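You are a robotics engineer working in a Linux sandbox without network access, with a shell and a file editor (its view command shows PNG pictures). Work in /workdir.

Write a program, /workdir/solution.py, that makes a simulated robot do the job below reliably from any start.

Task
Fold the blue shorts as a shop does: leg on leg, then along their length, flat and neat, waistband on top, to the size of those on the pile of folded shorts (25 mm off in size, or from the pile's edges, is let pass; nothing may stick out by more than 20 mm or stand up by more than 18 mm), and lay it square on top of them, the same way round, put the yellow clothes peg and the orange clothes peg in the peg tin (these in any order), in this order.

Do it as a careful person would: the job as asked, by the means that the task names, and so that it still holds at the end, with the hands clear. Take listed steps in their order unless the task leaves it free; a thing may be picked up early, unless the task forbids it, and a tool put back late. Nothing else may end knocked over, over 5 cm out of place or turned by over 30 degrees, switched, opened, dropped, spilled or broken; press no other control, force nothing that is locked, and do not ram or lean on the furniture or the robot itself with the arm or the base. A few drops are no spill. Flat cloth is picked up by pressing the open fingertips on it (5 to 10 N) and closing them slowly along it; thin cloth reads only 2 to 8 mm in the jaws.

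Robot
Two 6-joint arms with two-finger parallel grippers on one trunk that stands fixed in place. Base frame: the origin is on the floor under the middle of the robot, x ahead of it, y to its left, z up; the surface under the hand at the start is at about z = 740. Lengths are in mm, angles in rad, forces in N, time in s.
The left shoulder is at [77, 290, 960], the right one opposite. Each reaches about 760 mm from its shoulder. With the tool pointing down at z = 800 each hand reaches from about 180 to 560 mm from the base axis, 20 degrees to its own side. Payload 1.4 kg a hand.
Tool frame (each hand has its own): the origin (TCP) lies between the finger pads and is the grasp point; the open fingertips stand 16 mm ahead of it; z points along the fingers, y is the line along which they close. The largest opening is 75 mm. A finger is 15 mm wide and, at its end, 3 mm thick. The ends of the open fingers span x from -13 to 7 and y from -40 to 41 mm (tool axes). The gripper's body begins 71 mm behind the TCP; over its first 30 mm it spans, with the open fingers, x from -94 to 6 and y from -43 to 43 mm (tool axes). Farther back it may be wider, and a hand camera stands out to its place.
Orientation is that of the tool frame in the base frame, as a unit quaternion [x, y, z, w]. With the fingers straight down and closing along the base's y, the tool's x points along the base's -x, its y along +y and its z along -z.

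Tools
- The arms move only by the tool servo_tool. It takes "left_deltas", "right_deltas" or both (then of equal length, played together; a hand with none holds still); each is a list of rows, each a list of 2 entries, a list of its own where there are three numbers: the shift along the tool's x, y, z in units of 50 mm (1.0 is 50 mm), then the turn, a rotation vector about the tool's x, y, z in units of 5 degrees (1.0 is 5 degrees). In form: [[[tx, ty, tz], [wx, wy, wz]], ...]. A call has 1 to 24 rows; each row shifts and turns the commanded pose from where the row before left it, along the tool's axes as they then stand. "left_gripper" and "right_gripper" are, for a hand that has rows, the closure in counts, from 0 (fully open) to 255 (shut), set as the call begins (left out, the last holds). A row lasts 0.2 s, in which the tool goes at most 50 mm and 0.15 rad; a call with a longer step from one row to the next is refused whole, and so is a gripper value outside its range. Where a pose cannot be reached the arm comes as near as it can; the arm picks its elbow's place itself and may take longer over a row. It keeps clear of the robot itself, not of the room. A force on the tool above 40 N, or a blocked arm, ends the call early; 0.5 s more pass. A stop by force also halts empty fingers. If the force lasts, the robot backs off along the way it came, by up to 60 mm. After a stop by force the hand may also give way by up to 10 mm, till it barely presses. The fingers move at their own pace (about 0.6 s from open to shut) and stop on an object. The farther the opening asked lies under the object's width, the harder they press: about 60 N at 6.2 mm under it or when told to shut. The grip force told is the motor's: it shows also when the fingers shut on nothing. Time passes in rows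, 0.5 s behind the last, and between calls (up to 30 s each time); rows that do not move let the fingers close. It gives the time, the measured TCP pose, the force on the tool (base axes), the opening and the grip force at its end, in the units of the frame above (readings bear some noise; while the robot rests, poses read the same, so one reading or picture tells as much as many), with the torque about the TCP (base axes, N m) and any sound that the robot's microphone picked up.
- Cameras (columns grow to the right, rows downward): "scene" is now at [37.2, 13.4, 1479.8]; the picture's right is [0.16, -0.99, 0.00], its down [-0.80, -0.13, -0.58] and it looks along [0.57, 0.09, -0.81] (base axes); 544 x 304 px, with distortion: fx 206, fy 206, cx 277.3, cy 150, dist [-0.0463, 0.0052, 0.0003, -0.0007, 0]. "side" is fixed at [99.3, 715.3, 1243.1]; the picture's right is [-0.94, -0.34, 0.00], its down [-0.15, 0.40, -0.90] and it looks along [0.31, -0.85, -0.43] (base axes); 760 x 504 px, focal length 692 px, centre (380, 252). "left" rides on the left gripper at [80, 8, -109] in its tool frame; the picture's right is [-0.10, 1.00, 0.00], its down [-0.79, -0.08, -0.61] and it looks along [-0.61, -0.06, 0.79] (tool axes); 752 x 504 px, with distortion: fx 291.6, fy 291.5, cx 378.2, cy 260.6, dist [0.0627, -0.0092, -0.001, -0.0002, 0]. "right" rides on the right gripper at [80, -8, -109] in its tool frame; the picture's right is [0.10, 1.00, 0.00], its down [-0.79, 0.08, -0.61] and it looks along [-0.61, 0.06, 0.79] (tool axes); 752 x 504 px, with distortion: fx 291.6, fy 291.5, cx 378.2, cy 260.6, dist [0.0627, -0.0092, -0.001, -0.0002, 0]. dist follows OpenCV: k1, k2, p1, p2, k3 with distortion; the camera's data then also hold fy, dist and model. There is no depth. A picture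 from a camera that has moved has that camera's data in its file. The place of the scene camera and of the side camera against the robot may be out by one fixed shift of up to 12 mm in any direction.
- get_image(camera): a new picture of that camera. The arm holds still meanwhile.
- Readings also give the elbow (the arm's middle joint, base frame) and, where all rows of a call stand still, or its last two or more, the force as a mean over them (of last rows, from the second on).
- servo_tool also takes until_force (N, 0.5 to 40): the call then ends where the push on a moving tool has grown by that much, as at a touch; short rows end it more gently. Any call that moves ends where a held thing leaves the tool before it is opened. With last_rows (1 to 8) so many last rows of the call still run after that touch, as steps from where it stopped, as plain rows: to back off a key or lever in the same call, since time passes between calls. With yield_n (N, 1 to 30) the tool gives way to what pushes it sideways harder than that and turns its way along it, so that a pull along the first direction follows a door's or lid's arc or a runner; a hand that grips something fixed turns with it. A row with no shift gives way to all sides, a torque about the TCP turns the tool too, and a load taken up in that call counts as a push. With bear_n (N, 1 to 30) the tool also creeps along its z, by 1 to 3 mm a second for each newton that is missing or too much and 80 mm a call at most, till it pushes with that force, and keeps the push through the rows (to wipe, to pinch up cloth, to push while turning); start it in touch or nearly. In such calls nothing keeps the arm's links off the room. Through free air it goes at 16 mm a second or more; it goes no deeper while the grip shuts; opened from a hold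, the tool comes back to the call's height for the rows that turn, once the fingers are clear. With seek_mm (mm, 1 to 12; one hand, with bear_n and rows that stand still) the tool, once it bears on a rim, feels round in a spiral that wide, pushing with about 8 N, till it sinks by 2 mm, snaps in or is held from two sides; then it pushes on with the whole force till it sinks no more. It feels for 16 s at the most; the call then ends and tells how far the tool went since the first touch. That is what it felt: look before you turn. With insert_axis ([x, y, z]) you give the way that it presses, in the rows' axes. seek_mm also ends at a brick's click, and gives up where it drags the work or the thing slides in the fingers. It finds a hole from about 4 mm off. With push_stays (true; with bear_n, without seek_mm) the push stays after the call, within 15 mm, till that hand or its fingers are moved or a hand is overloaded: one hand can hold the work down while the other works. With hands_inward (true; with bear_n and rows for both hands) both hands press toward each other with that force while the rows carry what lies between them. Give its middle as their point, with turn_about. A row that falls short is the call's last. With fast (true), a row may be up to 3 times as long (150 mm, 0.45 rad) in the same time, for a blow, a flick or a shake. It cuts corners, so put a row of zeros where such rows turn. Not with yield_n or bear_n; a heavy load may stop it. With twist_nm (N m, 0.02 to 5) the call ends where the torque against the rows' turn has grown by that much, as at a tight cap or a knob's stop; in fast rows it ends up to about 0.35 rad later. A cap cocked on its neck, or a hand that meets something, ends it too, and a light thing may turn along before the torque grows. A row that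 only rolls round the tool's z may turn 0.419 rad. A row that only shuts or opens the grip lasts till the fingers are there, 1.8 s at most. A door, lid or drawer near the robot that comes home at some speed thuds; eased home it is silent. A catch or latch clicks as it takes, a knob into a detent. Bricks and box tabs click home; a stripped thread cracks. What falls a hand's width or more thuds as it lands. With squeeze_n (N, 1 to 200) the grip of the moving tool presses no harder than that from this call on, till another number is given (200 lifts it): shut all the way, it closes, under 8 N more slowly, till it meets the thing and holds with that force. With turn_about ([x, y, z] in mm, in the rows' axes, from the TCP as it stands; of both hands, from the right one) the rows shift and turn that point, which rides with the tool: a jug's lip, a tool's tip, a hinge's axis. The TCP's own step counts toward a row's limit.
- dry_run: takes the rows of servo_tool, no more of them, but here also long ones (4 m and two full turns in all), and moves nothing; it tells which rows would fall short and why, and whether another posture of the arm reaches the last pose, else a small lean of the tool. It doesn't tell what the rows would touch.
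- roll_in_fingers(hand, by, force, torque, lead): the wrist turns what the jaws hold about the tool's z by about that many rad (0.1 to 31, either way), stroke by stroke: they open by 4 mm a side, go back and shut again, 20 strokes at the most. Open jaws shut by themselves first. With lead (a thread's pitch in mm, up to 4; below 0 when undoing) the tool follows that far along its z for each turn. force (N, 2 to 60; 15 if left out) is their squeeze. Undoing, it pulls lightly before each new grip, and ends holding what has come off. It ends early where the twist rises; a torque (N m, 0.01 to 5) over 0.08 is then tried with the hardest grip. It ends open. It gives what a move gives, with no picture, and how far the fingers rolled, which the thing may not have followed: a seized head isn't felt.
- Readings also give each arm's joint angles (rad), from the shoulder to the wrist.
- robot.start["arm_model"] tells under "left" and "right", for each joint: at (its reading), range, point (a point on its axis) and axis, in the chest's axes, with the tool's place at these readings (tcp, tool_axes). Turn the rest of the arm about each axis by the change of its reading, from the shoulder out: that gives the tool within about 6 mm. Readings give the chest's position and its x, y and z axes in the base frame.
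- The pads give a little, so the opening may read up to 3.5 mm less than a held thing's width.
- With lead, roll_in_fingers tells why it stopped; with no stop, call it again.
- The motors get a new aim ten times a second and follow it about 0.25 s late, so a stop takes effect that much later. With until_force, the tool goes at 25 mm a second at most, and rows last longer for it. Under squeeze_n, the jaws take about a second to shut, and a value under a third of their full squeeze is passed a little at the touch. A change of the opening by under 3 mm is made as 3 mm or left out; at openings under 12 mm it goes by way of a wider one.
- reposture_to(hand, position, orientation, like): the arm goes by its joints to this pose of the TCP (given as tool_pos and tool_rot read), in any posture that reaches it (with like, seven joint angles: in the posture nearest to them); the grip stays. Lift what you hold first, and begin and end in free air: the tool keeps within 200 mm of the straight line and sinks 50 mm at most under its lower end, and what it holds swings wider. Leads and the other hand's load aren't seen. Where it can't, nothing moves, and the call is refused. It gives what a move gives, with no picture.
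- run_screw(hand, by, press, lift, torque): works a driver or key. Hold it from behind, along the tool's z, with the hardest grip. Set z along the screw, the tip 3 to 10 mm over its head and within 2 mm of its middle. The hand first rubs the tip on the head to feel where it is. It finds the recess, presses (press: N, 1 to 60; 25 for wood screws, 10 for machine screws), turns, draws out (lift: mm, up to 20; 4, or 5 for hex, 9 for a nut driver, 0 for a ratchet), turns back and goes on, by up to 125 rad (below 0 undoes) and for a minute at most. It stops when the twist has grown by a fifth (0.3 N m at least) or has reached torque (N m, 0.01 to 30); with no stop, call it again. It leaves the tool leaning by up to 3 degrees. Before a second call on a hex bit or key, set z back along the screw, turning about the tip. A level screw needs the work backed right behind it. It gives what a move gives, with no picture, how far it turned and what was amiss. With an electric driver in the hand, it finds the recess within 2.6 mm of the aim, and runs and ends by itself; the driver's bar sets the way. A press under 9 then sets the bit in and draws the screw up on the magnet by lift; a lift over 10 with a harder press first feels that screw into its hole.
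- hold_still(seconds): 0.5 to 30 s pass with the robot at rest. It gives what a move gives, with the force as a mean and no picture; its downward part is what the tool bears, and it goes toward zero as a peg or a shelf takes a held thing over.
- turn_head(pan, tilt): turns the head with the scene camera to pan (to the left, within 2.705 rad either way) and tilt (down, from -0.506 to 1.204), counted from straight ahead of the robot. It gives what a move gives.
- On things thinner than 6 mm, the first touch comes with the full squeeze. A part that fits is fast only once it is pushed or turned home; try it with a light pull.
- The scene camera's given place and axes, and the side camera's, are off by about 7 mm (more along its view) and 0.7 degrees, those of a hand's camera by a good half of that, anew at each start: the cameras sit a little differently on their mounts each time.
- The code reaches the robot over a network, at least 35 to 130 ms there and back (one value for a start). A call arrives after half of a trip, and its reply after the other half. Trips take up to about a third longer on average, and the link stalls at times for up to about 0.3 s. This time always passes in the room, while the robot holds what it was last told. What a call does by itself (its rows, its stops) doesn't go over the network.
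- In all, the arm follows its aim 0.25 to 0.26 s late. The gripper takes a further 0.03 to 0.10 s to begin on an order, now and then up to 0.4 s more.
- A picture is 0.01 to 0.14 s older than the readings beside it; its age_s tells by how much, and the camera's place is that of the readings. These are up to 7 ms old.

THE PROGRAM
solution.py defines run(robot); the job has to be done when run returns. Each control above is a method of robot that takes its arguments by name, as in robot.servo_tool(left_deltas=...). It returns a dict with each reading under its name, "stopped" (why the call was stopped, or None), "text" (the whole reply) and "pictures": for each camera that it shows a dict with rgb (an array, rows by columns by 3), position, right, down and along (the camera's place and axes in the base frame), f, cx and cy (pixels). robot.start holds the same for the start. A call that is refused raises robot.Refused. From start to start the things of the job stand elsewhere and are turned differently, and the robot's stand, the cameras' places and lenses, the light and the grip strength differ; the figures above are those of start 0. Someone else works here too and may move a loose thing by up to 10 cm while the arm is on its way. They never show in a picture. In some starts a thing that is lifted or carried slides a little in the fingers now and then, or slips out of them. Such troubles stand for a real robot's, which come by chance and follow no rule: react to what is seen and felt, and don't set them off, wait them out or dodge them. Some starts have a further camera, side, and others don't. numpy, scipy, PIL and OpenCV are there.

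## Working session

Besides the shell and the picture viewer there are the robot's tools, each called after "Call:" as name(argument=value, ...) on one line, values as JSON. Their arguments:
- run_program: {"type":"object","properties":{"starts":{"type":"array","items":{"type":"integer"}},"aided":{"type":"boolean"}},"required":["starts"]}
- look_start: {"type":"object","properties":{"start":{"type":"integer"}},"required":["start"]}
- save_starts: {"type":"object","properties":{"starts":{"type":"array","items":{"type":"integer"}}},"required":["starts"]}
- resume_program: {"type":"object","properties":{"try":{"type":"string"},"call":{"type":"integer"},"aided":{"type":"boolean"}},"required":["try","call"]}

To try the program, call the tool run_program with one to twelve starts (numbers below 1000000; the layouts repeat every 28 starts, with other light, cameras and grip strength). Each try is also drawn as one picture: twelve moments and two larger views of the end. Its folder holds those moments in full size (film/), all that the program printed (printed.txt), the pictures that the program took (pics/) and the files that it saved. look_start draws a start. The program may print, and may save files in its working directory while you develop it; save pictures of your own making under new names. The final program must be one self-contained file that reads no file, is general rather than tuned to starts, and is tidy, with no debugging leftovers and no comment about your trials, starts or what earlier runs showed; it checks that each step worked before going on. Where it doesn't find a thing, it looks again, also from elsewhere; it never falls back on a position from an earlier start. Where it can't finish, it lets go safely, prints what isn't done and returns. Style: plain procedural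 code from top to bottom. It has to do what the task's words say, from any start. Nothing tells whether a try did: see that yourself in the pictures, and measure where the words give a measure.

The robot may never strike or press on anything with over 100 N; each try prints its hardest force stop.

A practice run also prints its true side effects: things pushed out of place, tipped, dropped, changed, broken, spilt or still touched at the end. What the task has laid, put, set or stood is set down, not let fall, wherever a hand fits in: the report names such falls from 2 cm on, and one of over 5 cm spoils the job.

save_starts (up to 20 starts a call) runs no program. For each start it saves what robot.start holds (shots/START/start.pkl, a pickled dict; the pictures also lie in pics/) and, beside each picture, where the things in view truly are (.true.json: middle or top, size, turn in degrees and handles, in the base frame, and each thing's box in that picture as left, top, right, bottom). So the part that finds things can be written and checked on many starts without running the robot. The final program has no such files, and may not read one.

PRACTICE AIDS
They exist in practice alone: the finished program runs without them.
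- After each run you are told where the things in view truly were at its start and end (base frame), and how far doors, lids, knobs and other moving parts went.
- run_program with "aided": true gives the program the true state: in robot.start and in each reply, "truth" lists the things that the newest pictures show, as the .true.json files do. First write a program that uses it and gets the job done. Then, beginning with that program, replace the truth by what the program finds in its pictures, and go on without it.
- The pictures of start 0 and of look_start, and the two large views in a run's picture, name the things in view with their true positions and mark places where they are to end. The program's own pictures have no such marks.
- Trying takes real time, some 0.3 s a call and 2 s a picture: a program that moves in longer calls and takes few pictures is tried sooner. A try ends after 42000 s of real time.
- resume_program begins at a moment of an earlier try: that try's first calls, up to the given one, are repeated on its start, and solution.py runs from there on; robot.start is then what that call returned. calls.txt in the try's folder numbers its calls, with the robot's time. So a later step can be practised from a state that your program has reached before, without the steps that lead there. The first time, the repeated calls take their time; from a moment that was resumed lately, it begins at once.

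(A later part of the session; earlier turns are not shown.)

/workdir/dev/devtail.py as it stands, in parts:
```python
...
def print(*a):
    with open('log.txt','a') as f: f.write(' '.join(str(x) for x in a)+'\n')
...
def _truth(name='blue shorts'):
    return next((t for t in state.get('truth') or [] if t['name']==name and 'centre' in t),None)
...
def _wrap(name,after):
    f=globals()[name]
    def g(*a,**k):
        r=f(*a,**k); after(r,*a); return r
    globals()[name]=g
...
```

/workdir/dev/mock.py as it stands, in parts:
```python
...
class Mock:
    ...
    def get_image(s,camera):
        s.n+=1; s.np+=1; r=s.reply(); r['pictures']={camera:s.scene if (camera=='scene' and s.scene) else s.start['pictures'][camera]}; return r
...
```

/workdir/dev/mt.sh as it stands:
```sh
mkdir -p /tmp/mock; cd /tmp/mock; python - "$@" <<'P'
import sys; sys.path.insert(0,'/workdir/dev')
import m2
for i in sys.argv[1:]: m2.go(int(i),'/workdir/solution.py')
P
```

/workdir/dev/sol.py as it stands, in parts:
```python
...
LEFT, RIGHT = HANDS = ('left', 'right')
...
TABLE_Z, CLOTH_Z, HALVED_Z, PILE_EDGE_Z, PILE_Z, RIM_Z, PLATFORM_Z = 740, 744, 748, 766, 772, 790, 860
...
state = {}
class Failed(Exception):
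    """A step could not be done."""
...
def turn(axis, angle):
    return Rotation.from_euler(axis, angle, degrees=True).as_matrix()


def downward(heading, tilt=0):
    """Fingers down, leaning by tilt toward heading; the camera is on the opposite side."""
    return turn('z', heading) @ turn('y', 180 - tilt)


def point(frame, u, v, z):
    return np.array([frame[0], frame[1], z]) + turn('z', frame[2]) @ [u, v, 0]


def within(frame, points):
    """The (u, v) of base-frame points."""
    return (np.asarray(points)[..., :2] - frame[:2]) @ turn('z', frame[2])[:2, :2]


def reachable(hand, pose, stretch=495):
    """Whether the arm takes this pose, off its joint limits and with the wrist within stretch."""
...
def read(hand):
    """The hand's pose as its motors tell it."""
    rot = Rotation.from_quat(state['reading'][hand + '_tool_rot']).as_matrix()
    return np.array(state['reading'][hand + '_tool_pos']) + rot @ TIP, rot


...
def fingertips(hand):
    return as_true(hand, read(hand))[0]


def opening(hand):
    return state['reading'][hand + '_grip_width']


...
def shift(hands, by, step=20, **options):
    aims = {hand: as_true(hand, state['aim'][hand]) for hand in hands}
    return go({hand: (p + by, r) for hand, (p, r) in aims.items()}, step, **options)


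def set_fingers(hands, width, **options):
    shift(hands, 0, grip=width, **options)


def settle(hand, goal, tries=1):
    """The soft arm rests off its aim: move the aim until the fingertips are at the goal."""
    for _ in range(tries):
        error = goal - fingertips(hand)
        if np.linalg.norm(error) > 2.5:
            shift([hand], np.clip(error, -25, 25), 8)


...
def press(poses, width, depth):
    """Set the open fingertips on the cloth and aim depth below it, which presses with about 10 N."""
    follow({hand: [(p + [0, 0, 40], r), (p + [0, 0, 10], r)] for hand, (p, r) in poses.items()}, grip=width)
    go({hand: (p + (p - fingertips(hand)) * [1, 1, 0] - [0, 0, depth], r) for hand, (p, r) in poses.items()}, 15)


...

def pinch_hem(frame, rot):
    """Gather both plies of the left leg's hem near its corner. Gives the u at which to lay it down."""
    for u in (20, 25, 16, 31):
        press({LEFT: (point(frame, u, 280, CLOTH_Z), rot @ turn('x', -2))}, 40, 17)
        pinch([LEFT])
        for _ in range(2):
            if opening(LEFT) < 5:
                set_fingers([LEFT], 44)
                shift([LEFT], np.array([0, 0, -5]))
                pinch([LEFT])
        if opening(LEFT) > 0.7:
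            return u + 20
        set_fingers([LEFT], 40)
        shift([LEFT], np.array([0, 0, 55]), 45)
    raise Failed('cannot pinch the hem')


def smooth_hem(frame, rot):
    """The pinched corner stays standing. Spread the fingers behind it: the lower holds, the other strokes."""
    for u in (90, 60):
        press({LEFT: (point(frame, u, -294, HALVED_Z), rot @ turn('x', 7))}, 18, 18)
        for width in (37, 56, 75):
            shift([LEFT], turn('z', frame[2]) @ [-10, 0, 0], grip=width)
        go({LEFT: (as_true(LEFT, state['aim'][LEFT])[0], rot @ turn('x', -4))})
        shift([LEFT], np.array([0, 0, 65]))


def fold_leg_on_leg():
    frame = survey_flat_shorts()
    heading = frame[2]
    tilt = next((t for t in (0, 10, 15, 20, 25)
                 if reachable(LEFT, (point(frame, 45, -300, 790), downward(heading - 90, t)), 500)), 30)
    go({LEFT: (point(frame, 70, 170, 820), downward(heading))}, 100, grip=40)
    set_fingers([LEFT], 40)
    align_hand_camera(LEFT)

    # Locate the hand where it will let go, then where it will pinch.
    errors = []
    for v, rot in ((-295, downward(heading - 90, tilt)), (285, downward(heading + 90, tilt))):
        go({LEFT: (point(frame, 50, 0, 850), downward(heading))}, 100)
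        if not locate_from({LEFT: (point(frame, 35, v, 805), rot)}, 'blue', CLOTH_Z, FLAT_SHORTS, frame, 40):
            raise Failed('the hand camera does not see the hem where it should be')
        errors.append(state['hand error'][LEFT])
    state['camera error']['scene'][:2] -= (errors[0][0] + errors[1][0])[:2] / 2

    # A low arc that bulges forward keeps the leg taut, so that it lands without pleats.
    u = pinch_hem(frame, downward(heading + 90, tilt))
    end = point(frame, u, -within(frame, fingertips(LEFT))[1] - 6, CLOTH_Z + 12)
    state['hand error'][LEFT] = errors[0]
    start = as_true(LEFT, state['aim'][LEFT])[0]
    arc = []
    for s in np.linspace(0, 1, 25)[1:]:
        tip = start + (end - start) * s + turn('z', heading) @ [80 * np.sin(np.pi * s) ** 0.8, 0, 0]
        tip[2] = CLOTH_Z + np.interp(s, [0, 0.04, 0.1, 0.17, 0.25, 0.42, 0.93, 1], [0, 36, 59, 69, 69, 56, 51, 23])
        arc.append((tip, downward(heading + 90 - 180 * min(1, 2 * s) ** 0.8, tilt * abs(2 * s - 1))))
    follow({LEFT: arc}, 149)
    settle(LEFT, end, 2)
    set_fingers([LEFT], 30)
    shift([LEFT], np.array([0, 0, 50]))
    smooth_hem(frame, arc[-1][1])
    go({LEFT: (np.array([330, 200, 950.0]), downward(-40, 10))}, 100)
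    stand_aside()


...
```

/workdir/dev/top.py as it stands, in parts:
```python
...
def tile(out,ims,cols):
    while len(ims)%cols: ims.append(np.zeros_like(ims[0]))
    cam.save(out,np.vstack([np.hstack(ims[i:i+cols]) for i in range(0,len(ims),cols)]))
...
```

Call:
run_program(starts=[403,398,401,415,394,395], aided=true)

```text
start 403: the program ran to its end; ended at 64 s after 64 calls; force stops 1, the hardest at 40 N; side effects: none; picture: runs/021_start403/film.png
truly, at the start (base frame, mm): blue shorts middle [553.0, 160.0, 743.0], its own corners (two of the hem, then the upper outer ends) [[315.0, -157.0, 746.0], [315.0, 477.0, 746.0], [795.0, 358.0, 747.0], [794.0, -35.0, 750.0]], the middle of its top edge [795.0, 160.0, 743.0], 100% lying open; yellow clothes peg middle [382.0, -192.0, 748.0], turned -15.0 degrees; peg tin top [405.0, -388.0, 744.0], turned -102.0 degrees; orange clothes peg middle [402.0, -269.0, 748.0], turned 25.0 degrees; peg tin middle [405.0, -388.0, 765.0], turned -102.0 degrees; red stopper middle [443.0, -545.0, 785.0], turned -90.0 degrees; green stopper middle [495.0, -545.0, 785.0], turned -90.0 degrees; folded red shorts middle [659.0, -338.0, 764.0], turned -93.0 degrees; folded beige shorts middle [653.0, -332.0, 748.0], turned -95.0 degrees; mustard lid middle [556.0, -545.0, 774.0], turned -90.0 degrees
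truly, at the end (base frame, mm): blue shorts middle [532.0, 5.0, 745.0], its own corners (two of the hem, then the upper outer ends) [[320.0, -203.0, 742.0], [370.0, -179.0, 785.0], [767.0, -4.0, 752.0], [777.0, -29.0, 749.0]], the middle of its top edge [750.0, 164.0, 747.0], 52% lying open; yellow clothes peg middle [385.0, -204.0, 748.0], turned 2.0 degrees; peg tin top [405.0, -388.0, 744.0], turned -102.0 degrees; orange clothes peg middle [402.0, -269.0, 748.0], turned 25.0 degrees; red stopper middle [443.0, -545.0, 785.0], turned -90.0 degrees; peg tin middle [405.0, -388.0, 765.0], turned -102.0 degrees; green stopper middle [495.0, -545.0, 785.0], turned -90.0 degrees; mustard pot middle [435.0, -655.0, 762.0], turned -90.0 degrees; blue liner middle [435.0, -735.0, 767.0], turned -90.0 degrees; mustard lid middle [556.0, -545.0, 774.0], turned -90.0 degrees; cruet post middle [615.0, -545.0, 806.0], turned -90.0 degrees

start 398: the program ran to its end; ended at 50 s after 52 calls; force stops 0; side effects: none; picture: runs/021_start398/film.png
truly, at the start (base frame, mm): blue shorts middle [553.0, 210.0, 743.0], its own corners (two of the hem, then the upper outer ends) [[315.0, -107.0, 746.0], [315.0, 527.0, 746.0], [795.0, 408.0, 747.0], [794.0, 15.0, 750.0]], the middle of its top edge [795.0, 210.0, 743.0], 100% lying open; yellow clothes peg middle [296.0, -163.0, 748.0], turned 95.0 degrees; peg tin top [358.0, -329.0, 744.0], turned -77.0 degrees; orange clothes peg middle [389.0, -164.0, 748.0], turned 31.0 degrees; peg tin middle [358.0, -329.0, 765.0], turned -77.0 degrees; red stopper middle [443.0, -495.0, 785.0], turned -90.0 degrees; folded red shorts middle [622.0, -274.0, 764.0], turned -87.0 degrees; folded beige shorts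 middle [615.0, -268.0, 748.0], turned -90.0 degrees; green stopper middle [495.0, -495.0, 785.0], turned -90.0 degrees; mustard lid middle [556.0, -495.0, 774.0], turned -90.0 degrees; cruet post middle [615.0, -495.0, 806.0], turned -90.0 degrees; mustard pot middle [435.0, -605.0, 762.0], turned -90.0 degrees
truly, at the end (base frame, mm): blue shorts middle [547.0, 72.0, 745.0], its own corners (two of the hem, then the upper outer ends) [[326.0, -117.0, 742.0], [331.0, -110.0, 760.0], [780.0, 31.0, 755.0], [791.0, 22.0, 748.0]], the middle of its top edge [779.0, 213.0, 752.0], 51% lying open; yellow clothes peg middle [296.0, -163.0, 748.0], turned 95.0 degrees; peg tin top [358.0, -329.0, 744.0], turned -77.0 degrees; orange clothes peg middle [389.0, -164.0, 748.0], turned 31.0 degrees; red stopper middle [443.0, -495.0, 785.0], turned -90.0 degrees; peg tin middle [358.0, -329.0, 765.0], turned -77.0 degrees; mustard pot middle [435.0, -605.0, 762.0], turned -90.0 degrees; green stopper middle [495.0, -495.0, 785.0], turned -90.0 degrees; blue liner middle [435.0, -685.0, 767.0], turned -90.0 degrees; mustard lid middle [556.0, -495.0, 774.0], turned -90.0 degrees; cruet post middle [615.0, -495.0, 806.0], turned -90.0 degrees

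start 401: the program ran to its end; ended at 54 s after 52 calls; force stops 0; side effects: none; picture: runs/021_start401/film.png
truly, at the start (base frame, mm): blue shorts middle [453.0, 210.0, 743.0], its own corners (two of the hem, then the upper outer ends) [[215.0, -107.0, 746.0], [215.0, 527.0, 746.0], [695.0, 408.0, 747.0], [694.0, 15.0, 750.0]], the middle of its top edge [695.0, 210.0, 743.0], 100% lying open; yellow clothes peg middle [256.0, -135.0, 748.0], turned -13.0 degrees; peg tin top [344.0, -357.0, 744.0], turned -104.0 degrees; orange clothes peg middle [363.0, -168.0, 748.0], turned 34.0 degrees; peg tin middle [344.0, -357.0, 765.0], turned -104.0 degrees; folded red shorts middle [614.0, -248.0, 764.0], turned -88.0 degrees; folded beige shorts middle [607.0, -243.0, 748.0], turned -90.0 degrees; red stopper middle [343.0, -495.0, 785.0], turned -90.0 degrees; green stopper middle [395.0, -495.0, 785.0], turned -90.0 degrees; mustard lid middle [456.0, -495.0, 774.0], turned -90.0 degrees; cruet post middle [515.0, -495.0, 806.0], turned -90.0 degrees
truly, at the end (base frame, mm): blue shorts middle [455.0, 71.0, 745.0], its own corners (two of the hem, then the upper outer ends) [[231.0, -119.0, 742.0], [241.0, -113.0, 755.0], [695.0, 35.0, 753.0], [694.0, 14.0, 748.0]], the middle of its top edge [689.0, 208.0, 746.0], 51% lying open; yellow clothes peg middle [256.0, -135.0, 748.0], turned -13.0 degrees; peg tin top [344.0, -357.0, 744.0], turned -104.0 degrees; orange clothes peg middle [363.0, -168.0, 748.0], turned 34.0 degrees; red stopper middle [343.0, -495.0, 785.0], turned -90.0 degrees; green stopper middle [395.0, -495.0, 785.0], turned -90.0 degrees; mustard pot middle [335.0, -605.0, 762.0], turned -90.0 degrees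; blue liner middle [335.0, -685.0, 767.0], turned -90.0 degrees; mustard lid middle [456.0, -495.0, 774.0], turned -90.0 degrees; peg tin middle [344.0, -357.0, 765.0], turned -104.0 degrees; cruet post middle [515.0, -495.0, 806.0], turned -90.0 degrees; gallery plate middle [475.0, -632.0, 748.0], turned -90.0 degrees

start 415: the program ran to its end; ended at 64 s after 64 calls; force stops 0; side effects: none; picture: runs/021_start415/film.png
truly, at the start (base frame, mm): blue shorts middle [453.0, 260.0, 743.0], its own corners (two of the hem, then the upper outer ends) [[215.0, -57.0, 746.0], [215.0, 577.0, 746.0], [695.0, 458.0, 747.0], [694.0, 65.0, 750.0]], the middle of its top edge [695.0, 260.0, 743.0], 100% lying open; yellow clothes peg middle [313.0, -75.0, 748.0], turned -7.0 degrees; peg tin top [247.0, -277.0, 744.0], turned -85.0 degrees; orange clothes peg middle [245.0, -159.0, 748.0], turned -74.0 degrees; peg tin middle [247.0, -277.0, 765.0], turned -85.0 degrees; folded red shorts middle [519.0, -234.0, 764.0], turned -87.0 degrees; folded beige shorts middle [513.0, -229.0, 748.0], turned -90.0 degrees; red stopper middle [343.0, -445.0, 785.0], turned -90.0 degrees; green stopper middle [395.0, -445.0, 785.0], turned -90.0 degrees; mustard lid middle [456.0, -445.0, 774.0], turned -90.0 degrees; cruet post middle [515.0, -445.0, 806.0], turned -90.0 degrees; mustard pot middle [335.0, -555.0, 762.0], turned -90.0 degrees
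truly, at the end (base frame, mm): blue shorts middle [445.0, 125.0, 746.0], its own corners (two of the hem, then the upper outer ends) [[215.0, -59.0, 742.0], [205.0, -31.0, 759.0], [677.0, 84.0, 753.0], [691.0, 68.0, 748.0]], the middle of its top edge [683.0, 260.0, 752.0], 51% lying open; yellow clothes peg middle [313.0, -75.0, 748.0], turned -7.0 degrees; peg tin top [247.0, -277.0, 744.0], turned -85.0 degrees; orange clothes peg middle [245.0, -159.0, 748.0], turned -74.0 degrees; red stopper middle [343.0, -445.0, 785.0], turned -90.0 degrees; mustard pot middle [335.0, -555.0, 762.0], turned -90.0 degrees; blue liner middle [335.0, -635.0, 767.0], turned -90.0 degrees; green stopper middle [395.0, -445.0, 785.0], turned -90.0 degrees; mustard lid middle [456.0, -445.0, 774.0], turned -90.0 degrees; peg tin middle [247.0, -277.0, 765.0], turned -85.0 degrees; cruet post middle [515.0, -445.0, 806.0], turned -90.0 degrees; gallery plate middle [475.0, -582.0, 748.0], turned -90.0 degrees; cruet base middle [450.0, -790.0, 768.0], turned -90.0 degrees

start 394: the program ran to its end; ended at 60 s after 58 calls; force stops 0; side effects: none; picture: runs/021_start394/film.png
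truly, at the start (base frame, mm): blue shorts middle [503.0, 310.0, 743.0], its own corners (two of the hem, then the upper outer ends) [[265.0, -7.0, 746.0], [265.0, 627.0, 746.0], [745.0, 508.0, 747.0], [744.0, 115.0, 750.0]], the middle of its top edge [745.0, 310.0, 743.0], 100% lying open; yellow clothes peg middle [286.0, -30.0, 748.0], turned -8.0 degrees; peg tin top [351.0, -243.0, 744.0], turned -67.0 degrees; orange clothes peg middle [262.0, -114.0, 748.0], turned -134.0 degrees; peg tin middle [351.0, -243.0, 765.0], turned -67.0 degrees; red stopper middle [393.0, -395.0, 785.0], turned -90.0 degrees; folded red shorts middle [589.0, -171.0, 764.0], turned -85.0 degrees; folded beige shorts middle [583.0, -166.0, 748.0], turned -88.0 degrees; green stopper middle [445.0, -395.0, 785.0], turned -90.0 degrees; mustard lid middle [506.0, -395.0, 774.0], turned -90.0 degrees; cruet post middle [565.0, -395.0, 806.0], turned -90.0 degrees
truly, at the end (base frame, mm): blue shorts middle [498.0, 170.0, 745.0], its own corners (two of the hem, then the upper outer ends) [[279.0, -15.0, 742.0], [272.0, -8.0, 753.0], [730.0, 120.0, 757.0], [742.0, 120.0, 748.0]], the middle of its top edge [733.0, 307.0, 756.0], 50% lying open; yellow clothes peg middle [286.0, -30.0, 748.0], turned -8.0 degrees; peg tin top [351.0, -243.0, 744.0], turned -67.0 degrees; orange clothes peg middle [262.0, -114.0, 748.0], turned -134.0 degrees; mustard pot middle [385.0, -505.0, 762.0], turned -90.0 degrees; blue liner middle [385.0, -585.0, 767.0], turned -90.0 degrees; red stopper middle [393.0, -395.0, 785.0], turned -90.0 degrees; green stopper middle [445.0, -395.0, 785.0], turned -90.0 degrees; mustard lid middle [506.0, -395.0, 774.0], turned -90.0 degrees; peg tin middle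 [351.0, -243.0, 765.0], turned -67.0 degrees; gallery plate middle [525.0, -532.0, 748.0], turned -90.0 degrees; cruet post middle [565.0, -395.0, 806.0], turned -90.0 degrees; cruet base middle [500.0, -740.0, 768.0], turned -90.0 degrees

start 395: the program ran to its end; ended at 67 s after 64 calls; force stops 0; side effects: none; picture: runs/021_start395/film.png
truly, at the start (base frame, mm): blue shorts middle [503.0, 210.0, 743.0], its own corners (two of the hem, then the upper outer ends) [[265.0, -107.0, 746.0], [265.0, 527.0, 746.0], [745.0, 408.0, 747.0], [744.0, 15.0, 750.0]], the middle of its top edge [745.0, 210.0, 743.0], 100% lying open; yellow clothes peg middle [245.0, -189.0, 748.0], turned 70.0 degrees; peg tin top [403.0, -329.0, 744.0], turned -86.0 degrees; orange clothes peg middle [386.0, -197.0, 748.0], turned 7.0 degrees; peg tin middle [403.0, -329.0, 765.0], turned -86.0 degrees; red stopper middle [393.0, -495.0, 785.0], turned -90.0 degrees; green stopper middle [445.0, -495.0, 785.0], turned -90.0 degrees; folded red shorts middle [640.0, -256.0, 764.0], turned -87.0 degrees; folded beige shorts middle [633.0, -250.0, 748.0], turned -90.0 degrees; mustard lid middle [506.0, -495.0, 774.0], turned -90.0 degrees
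truly, at the end (base frame, mm): blue shorts middle [500.0, 74.0, 745.0], its own corners (two of the hem, then the upper outer ends) [[270.0, -113.0, 743.0], [283.0, -87.0, 757.0], [735.0, 47.0, 749.0], [742.0, 17.0, 748.0]], the middle of its top edge [733.0, 212.0, 746.0], 52% lying open; yellow clothes peg middle [245.0, -189.0, 748.0], turned 70.0 degrees; peg tin top [403.0, -329.0, 744.0], turned -86.0 degrees; orange clothes peg middle [386.0, -197.0, 748.0], turned 7.0 degrees; red stopper middle [393.0, -495.0, 785.0], turned -90.0 degrees; green stopper middle [445.0, -495.0, 785.0], turned -90.0 degrees; mustard pot middle [385.0, -605.0, 762.0], turned -90.0 degrees; blue liner middle [385.0, -685.0, 767.0], turned -90.0 degrees; peg tin middle [403.0, -329.0, 765.0], turned -86.0 degrees; mustard lid middle [506.0, -495.0, 774.0], turned -90.0 degrees; cruet post middle [565.0, -495.0, 806.0], turned -90.0 degrees; gallery plate middle [525.0, -632.0, 748.0], turned -90.0 degrees
```

```bash
cd /workdir/dev; for s in 403 398 401 415 394 395; do f=../runs/021_start$s/log.txt; echo "== $s"; grep -E "locate|Stopped|!!" $f | sed 's/  */ /g; s/locate left blue//' | cut -c1-110 | tr '\n' ' '; echo; grep -E "  #" $f | sed 's/, /,/g; s/  */ /g' | awk '/open|shut/{sub(/\[\[[-0-9,]+\],/,"");sub(/\],\[.*/,"]");printf "%s",$0;next}{print}'; done
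python - <<'E'
import cv2,numpy as np,top,glob
ims=[]
for s in (403,398,401,415,394,395):
    fs=[f for f in sorted(glob.glob(f'/workdir/runs/021_start{s}/pics/*_left.png')) if '/000_' not in f]
    for g in fs[3:5]:
        im=cv2.imread(g)[:,:,::-1][130:340,240:510].copy(); cv2.putText(im,f'{s} {g[-12:-9]}',(4,16),0,0.6,(255,255,0),2); ims.append(im)
top.tile('pp',ims,4)
E
```

```text
== 403
  True [ 1. 20. -13.] [-0.3 2.3 -1.3]   True [ 1. -16. -7.] [-2.5 0.6 1.6]  !! ] [[28.16, 0.06], [3.72, 0.02]]  !! ] [[0.0, 0.0], [3.26, 0.02]]  !! ] [[0.0, 0.0], [3.03, 0.02]]  !! ] [[0.0, 0.0], [2.88, 0.02]] Stopped: stopped in row 1 (left hand): the force on the tool passed its limit at 40 N (the readings are from a 
 # open [21,281,742] w 39.9 [0,317,745] # shut [29,283,742] w 3.0 [11,313,744] # open [31,285,742] w 43.9 [6,318,746] # shut [32,285,742] w 4.3 [16,317,745] # open [33,285,742] w 44.2 [6,320,744] # shut [28,287,742] w 7.3 [10,319,745] # arc18 [98,-138,790] w 3.3 [[2,-318,743],[114,-171,775],[480,10,745],[475,-181,749]]
 # arc22 [75,-238,785] w 3.3 [[2,-318,743],[95,-270,770],[471,-111,749],[475,-181,749]]
 # arc24 [49,-279,760] w 3.3 [[-4,-340,743],[78,-305,751],[457,-162,752],[466,-188,749]]
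 # ear [24,-293,764] w 29.4 [[0,-362,742],[67,-321,769],[452,-164,752],[462,-190,749]]
 # ear [41,-292,824] w 74.9 [[2,-362,742],[44,-324,784],[452,-164,752],[462,-189,749]]
 # flat [17,-265,791] w 74.9 [[5,-363,742],[55,-339,785],[452,-164,752],[462,-189,749]]
== 398
  True [19. -6. -8.] [-3.1 2.2 2.2]   True [ 8. -2. -5.] [-1.3 0.3 2.1]  !! ] [[0.0, 0.0], [4.27, 0.02]] 
 # open [20,279,741] w 39.8 [0,317,745] # shut [24,281,741] w 5.5 [6,311,745] # arc18 [101,-143,801] w 5.3 [[1,-318,744],[128,-165,799],[490,34,746],[477,-188,749]]
 # arc22 [70,-237,799] w 5.3 [[1,-318,743],[96,-259,798],[483,-116,749],[477,-188,749]]
 # arc24 [37,-275,772] w 5.3 [[0,-322,742],[64,-297,768],[464,-179,756],[476,-188,749]]
 # ear [38,-289,779] w 30.1 [[0,-323,743],[30,-312,776],[465,-179,755],[476,-188,748]]
 # ear [37,-270,778] w 75.0 [[6,-326,742],[16,-317,767],[465,-179,755],[476,-188,748]]
 # flat [32,-292,775] w 74.8 [[11,-327,742],[16,-320,760],[465,-179,755],[476,-188,748]]
== 401
  True [-16. -13. 1.] [-1.4 0.8 -0.7]   True [-4. 32. -1.] [-0.9 -0.9 -1.7] 
 # open [22,282,743] w 39.7 [1,317,745] # shut [34,282,743] w 6.1 [23,314,746] # arc18 [93,-156,799] w 3.8 [[0,-318,744],[102,-182,805],[500,26,746],[479,-196,749]]
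 # arc22 [66,-243,798] w 3.8 [[0,-318,744],[70,-271,804],[494,-118,748],[479,-196,749]]
 # arc24 [40,-277,769] w 3.8 [[0,-319,742],[44,-308,773],[480,-176,754],[479,-196,749]]
 # ear [39,-291,783] w 29.8 [[0,-321,742],[31,-315,759],[480,-176,753],[479,-196,748]]
 # ear [56,-286,778] w 74.6 [[4,-324,742],[22,-317,760],[480,-175,753],[479,-196,748]]
 # flat [31,-285,779] w 74.6 [[16,-329,742],[26,-323,755],[480,-175,753],[479,-196,748]]
== 415
  True [-1. 17. -5.] [-0.9 2.6 -5. ]   True [-5. -2. -9.] [-1.6 0.4 -4.4] 
 # open [22,281,738] w 40.0 [0,317,746] # shut [25,282,737] w 2.5 [7,305,757] # open [19,280,737] w 44.2 [6,315,748] # shut [27,282,736] w 3.0 [17,309,755] # open [16,279,737] w 43.8 [15,310,753] # shut [29,281,736] w 2.5 [18,308,755] # arc18 [98,-142,798] w 2.5 [[0,-318,744],[110,-164,817],[477,-13,758],[478,-191,749]]
 # arc22 [69,-239,799] w 2.5 [[0,-318,743],[84,-260,817],[478,-115,748],[478,-191,749]]
 # arc24 [37,-278,769] w 2.5 [[0,-320,742],[54,-300,786],[464,-174,753],[477,-191,749]]
 # ear [42,-291,785] w 29.5 [[0,-321,742],[34,-307,771],[464,-174,753],[477,-191,749]]
 # ear [62,-287,781] w 74.8 [[-1,-319,742],[-4,-290,764],[462,-176,753],[476,-192,748]]
 # flat [29,-286,780] w 75.0 [[0,-319,742],[-10,-291,759],[462,-176,753],[476,-192,748]]
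== 394
  True [ 1. 5. -2.] [ 0.3 0.8 -2.6]   True [ 5. 5. -0.] [ 1.4 0.6 -2.5] 
 # open [23,282,744] w 40.0 [0,317,745] # shut [24,282,744] w 3.5 [11,315,740] # open [24,282,744] w 42.9 [3,317,742] # shut [24,282,743] w 7.0 [10,315,741] # arc18 [96,-144,800] w 3.5 [[1,-318,744],[112,-178,793],[491,17,746],[478,-189,749]]
 # arc22 [69,-240,798] w 3.5 [[1,-318,743],[85,-274,790],[484,-125,750],[478,-189,749]]
 # arc24 [39,-280,771] w 3.5 [[0,-321,742],[57,-314,763],[465,-190,758],[477,-190,748]]
 # ear [43,-295,788] w 30.4 [[1,-323,742],[20,-316,773],[465,-190,757],[477,-190,748]]
 # ear [56,-287,782] w 74.9 [[7,-325,742],[5,-318,759],[465,-190,757],[477,-190,748]]
 # flat [29,-286,783] w 74.9 [[14,-325,742],[7,-318,753],[465,-190,757],[477,-190,748]]
== 395
  True [ 9. 25. -5.] [ 1.2 1.7 -4. ]   True [15. -3. -1.] [ 1.2 0.5 -3. ]  !! ] [[0.0, 0.0], [3.18, 0.01]]  !! ] [[0.0, 0.0], [3.14, 0.01]] 
 # open [22,281,742] w 39.8 [0,317,744] # shut [28,281,741] w 2.2 [16,301,754] # open [21,279,741] w 44.2 [9,314,749] # shut [32,280,740] w 3.3 [33,311,753] # open [18,278,741] w 44.0 [19,310,756] # shut [30,279,740] w 4.0 [33,297,767] # arc18 [97,-138,800] w 3.7 [[0,-318,744],[98,-152,827],[483,-16,756],[479,-193,749]]
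 # arc22 [69,-238,800] w 3.7 [[0,-318,743],[72,-249,826],[482,-105,746],[479,-193,749]]
 # arc24 [43,-284,770] w 3.7 [[0,-322,742],[49,-296,794],[471,-162,749],[477,-193,749]]
 # ear [35,-281,774] w 29.7 [[0,-322,743],[31,-295,762],[471,-162,749],[477,-193,749]]
 # ear [49,-280,798] w 74.8 [[0,-321,742],[18,-294,754],[470,-163,749],[477,-194,748]]
 # flat [30,-286,772] w 74.8 [[5,-323,743],[18,-297,757],[470,-163,749],[477,-193,748]]
```

View /workdir/view/pp.png

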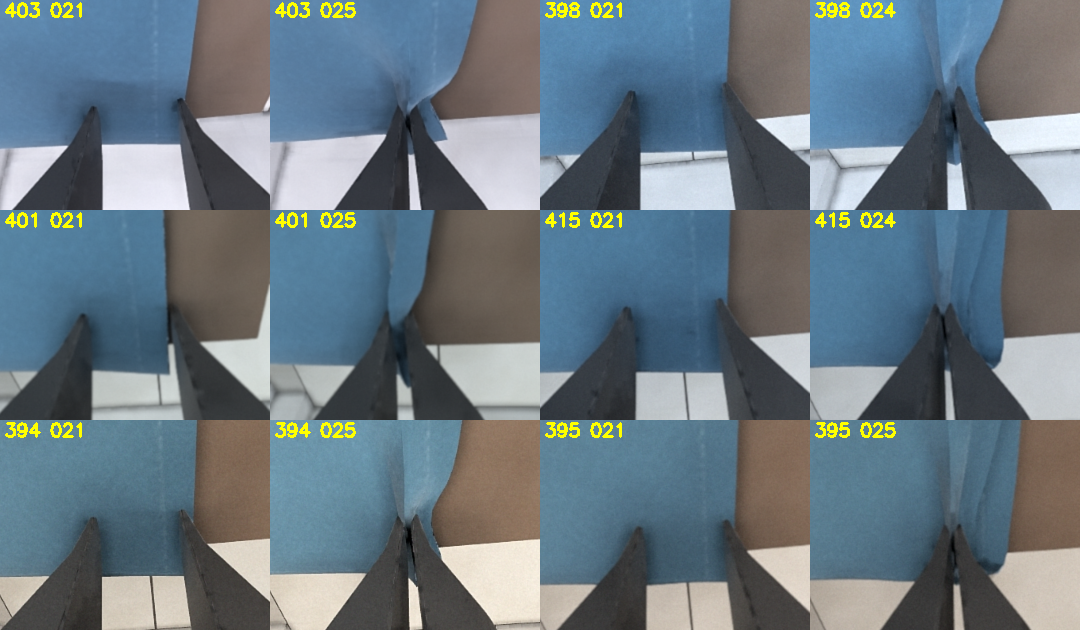

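```bash
cd /workdir/dev; python - <<'E'
s=open('sol.py').read()
def rep(a,b):
    global s
    assert s.count(a)==1,a
    s=s.replace(a,b)
def between(a,b,new):
    global s
    i=s.index(a); j=s.index(b,i); s=s[:i]+new+s[j:]
between('def pinch_hem','def smooth_hem','''def pinch_hem(frame, rot):
    """Gather the left leg's hem near its corner. One finger starts off the edge, so that both plies come along."""
    for u, least in ((18, 2.9), (18, 2.9), (24, 2.9), (14, 0.7), (28, 0.7)):
        press({LEFT: (point(frame, u, 280, CLOTH_Z), rot)}, 54, 19)
        pinch([LEFT])
        if opening(LEFT) > least:
            return
        set_fingers([LEFT], 54)
        shift([LEFT], np.array([0, 0, 55]), 45)
    raise Failed('cannot pinch the hem')


''')
rep("[-10, 0, 0], grip=width)","[-13, 0, 0], grip=width)")
rep('''    tilt = next((t for t in (0, 10, 15, 20, 25)
                 if reachable(LEFT, (point(frame, 45, -300, 790), downward(heading - 90, t)), 500)), 30)''',
'''    tilt = next((t for t in (0, 10, 15, 20, 25)
                 if reachable(LEFT, (point(frame, 85, -300, 790), downward(heading - 90, t)), 492)), 30)''')
rep('''    u = pinch_hem(frame, downward(heading + 90, tilt))
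    end = point(frame, u, -within(frame, fingertips(LEFT))[1] - 6, CLOTH_Z + 12)
''','''    pinch_hem(frame, downward(heading + 90, tilt))
    end = point(frame, 38, -within(frame, fingertips(LEFT))[1] - 8, CLOTH_Z + 38)
''')
rep("[0, 36, 59, 69, 69, 56, 51, 23]","[0, 36, 59, 69, 69, 56, 54, 44]")
rep('''    settle(LEFT, end, 2)
    set_fingers([LEFT], 30)
    shift([LEFT], np.array([0, 0, 50]))
''','''    settle(LEFT, end, 2)
    shift([LEFT], np.array([0, 0, CLOTH_Z + 12 - fingertips(LEFT)[2]]), 12)
    set_fingers([LEFT], 30)
    shift([LEFT], np.array([0, 0, 65]))
''')
open('sol.py','w').write(s)
E
cat > e17.py <<'E'


# ---- experiment
PEGX=[325,370,286,245,272,318,296,345,211,256,377,382,371,308,344,283,346,293,399,347,321,351,304,313,353,426,354,326]
def layout():
    t=next((t for t in state['robot'].start.get('truth') or [] if t['name']=='yellow clothes peg' and 'centre' in t),None)
    return 0 if t is None else int(np.argmin(abs(np.array(PEGX)-t['centre'][0])))
def snap(tag,cams=('left',)):
    for c in cams:
        r=state['robot'].get_image(camera=c); state['truth']=r.get('truth')
    t=_truth(); f=state['frame']; p=fingertips(LEFT)
    if t is None: return
    c=np.array(t['own_corners']); print('  #',tag,np.r_[within(f,p),p[2]].round().astype(int).tolist(),'w',opening(LEFT),np.c_[within(state['F'],c),c[:,2]].round().astype(int).tolist())
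def _F(r,*a):
    t=_truth(); state['F']=np.array([*np.array(t['own_corners'])[:2,:2].mean(0),0]); state['frame']=r
_wrap('survey_flat_shorts',_F)
_ph=pinch_hem
def pinch_hem(frame,rot):
    global pinch
    p=pinch; roll=ROLLS[layout()%len(ROLLS)]; print('ROLL',roll)
    def q(h): p(h); snap('shut')
    pinch=q
    try: return _ph(frame,rot@turn('x',roll))
    finally: pinch=p
_sm=smooth_hem
def smooth_hem(*a):
    snap('ear'); _sm(*a); snap('flat')
ROLLS=(-1,1.5)
E
cat sol.py devtail.py e17.py > ../solution.py; bash mt.sh 9 10 11 16 2 | cut -c1-200
cat > ff.sh <<'E'
run=$1; shift
for s in "$@"; do f=/workdir/runs/${run}_start$s/log.txt; python - $f $s <<'P'
import sys,re,ast
t=open(sys.argv[1]).read(); o=[sys.argv[2],'L%d'%(int(sys.argv[2])%28)]+re.findall(r'ROLL \S+',t)
o.append('w='+','.join(re.findall(r'# shut \[.*?\] w (\S+)',t)))
for tag in ('ear','flat'):
    for m in re.findall(r'# '+tag+r' \[.*?\] w \S+ (\[.*\])',t):
        c=ast.literal_eval(m); o.append(f'{tag}: low {c[0][0]},{c[0][1]} hem {c[1][0]-c[0][0]:+},{c[1][1]-c[0][1]:+} z{c[1][2]} waist {c[2][0]-c[3][0]:+},{c[2][1]-c[3][1]:+} |')
print(*o)
P
done
E
```

```text
9 t 145 calls 135 pics 32 {'post': (85, 65, 'c'), 'stand': (61, 78, 'c')} []
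10 t 140 calls 135 pics 32 {'post': (95, 71, 'c'), 'stand': (56, 78, 'c')} []
11 t 142 calls 135 pics 32 {'post': (119, 71, 'c'), 'stand': (51, 74, 'c')} []
16 t 142 calls 135 pics 32 {'post': (98, 71, 'c'), 'stand': (48, 78, 'c')} []
2 t 145 calls 135 pics 32 {'post': (85, 72, 'c'), 'stand': (45, 74, 'c')} []
```

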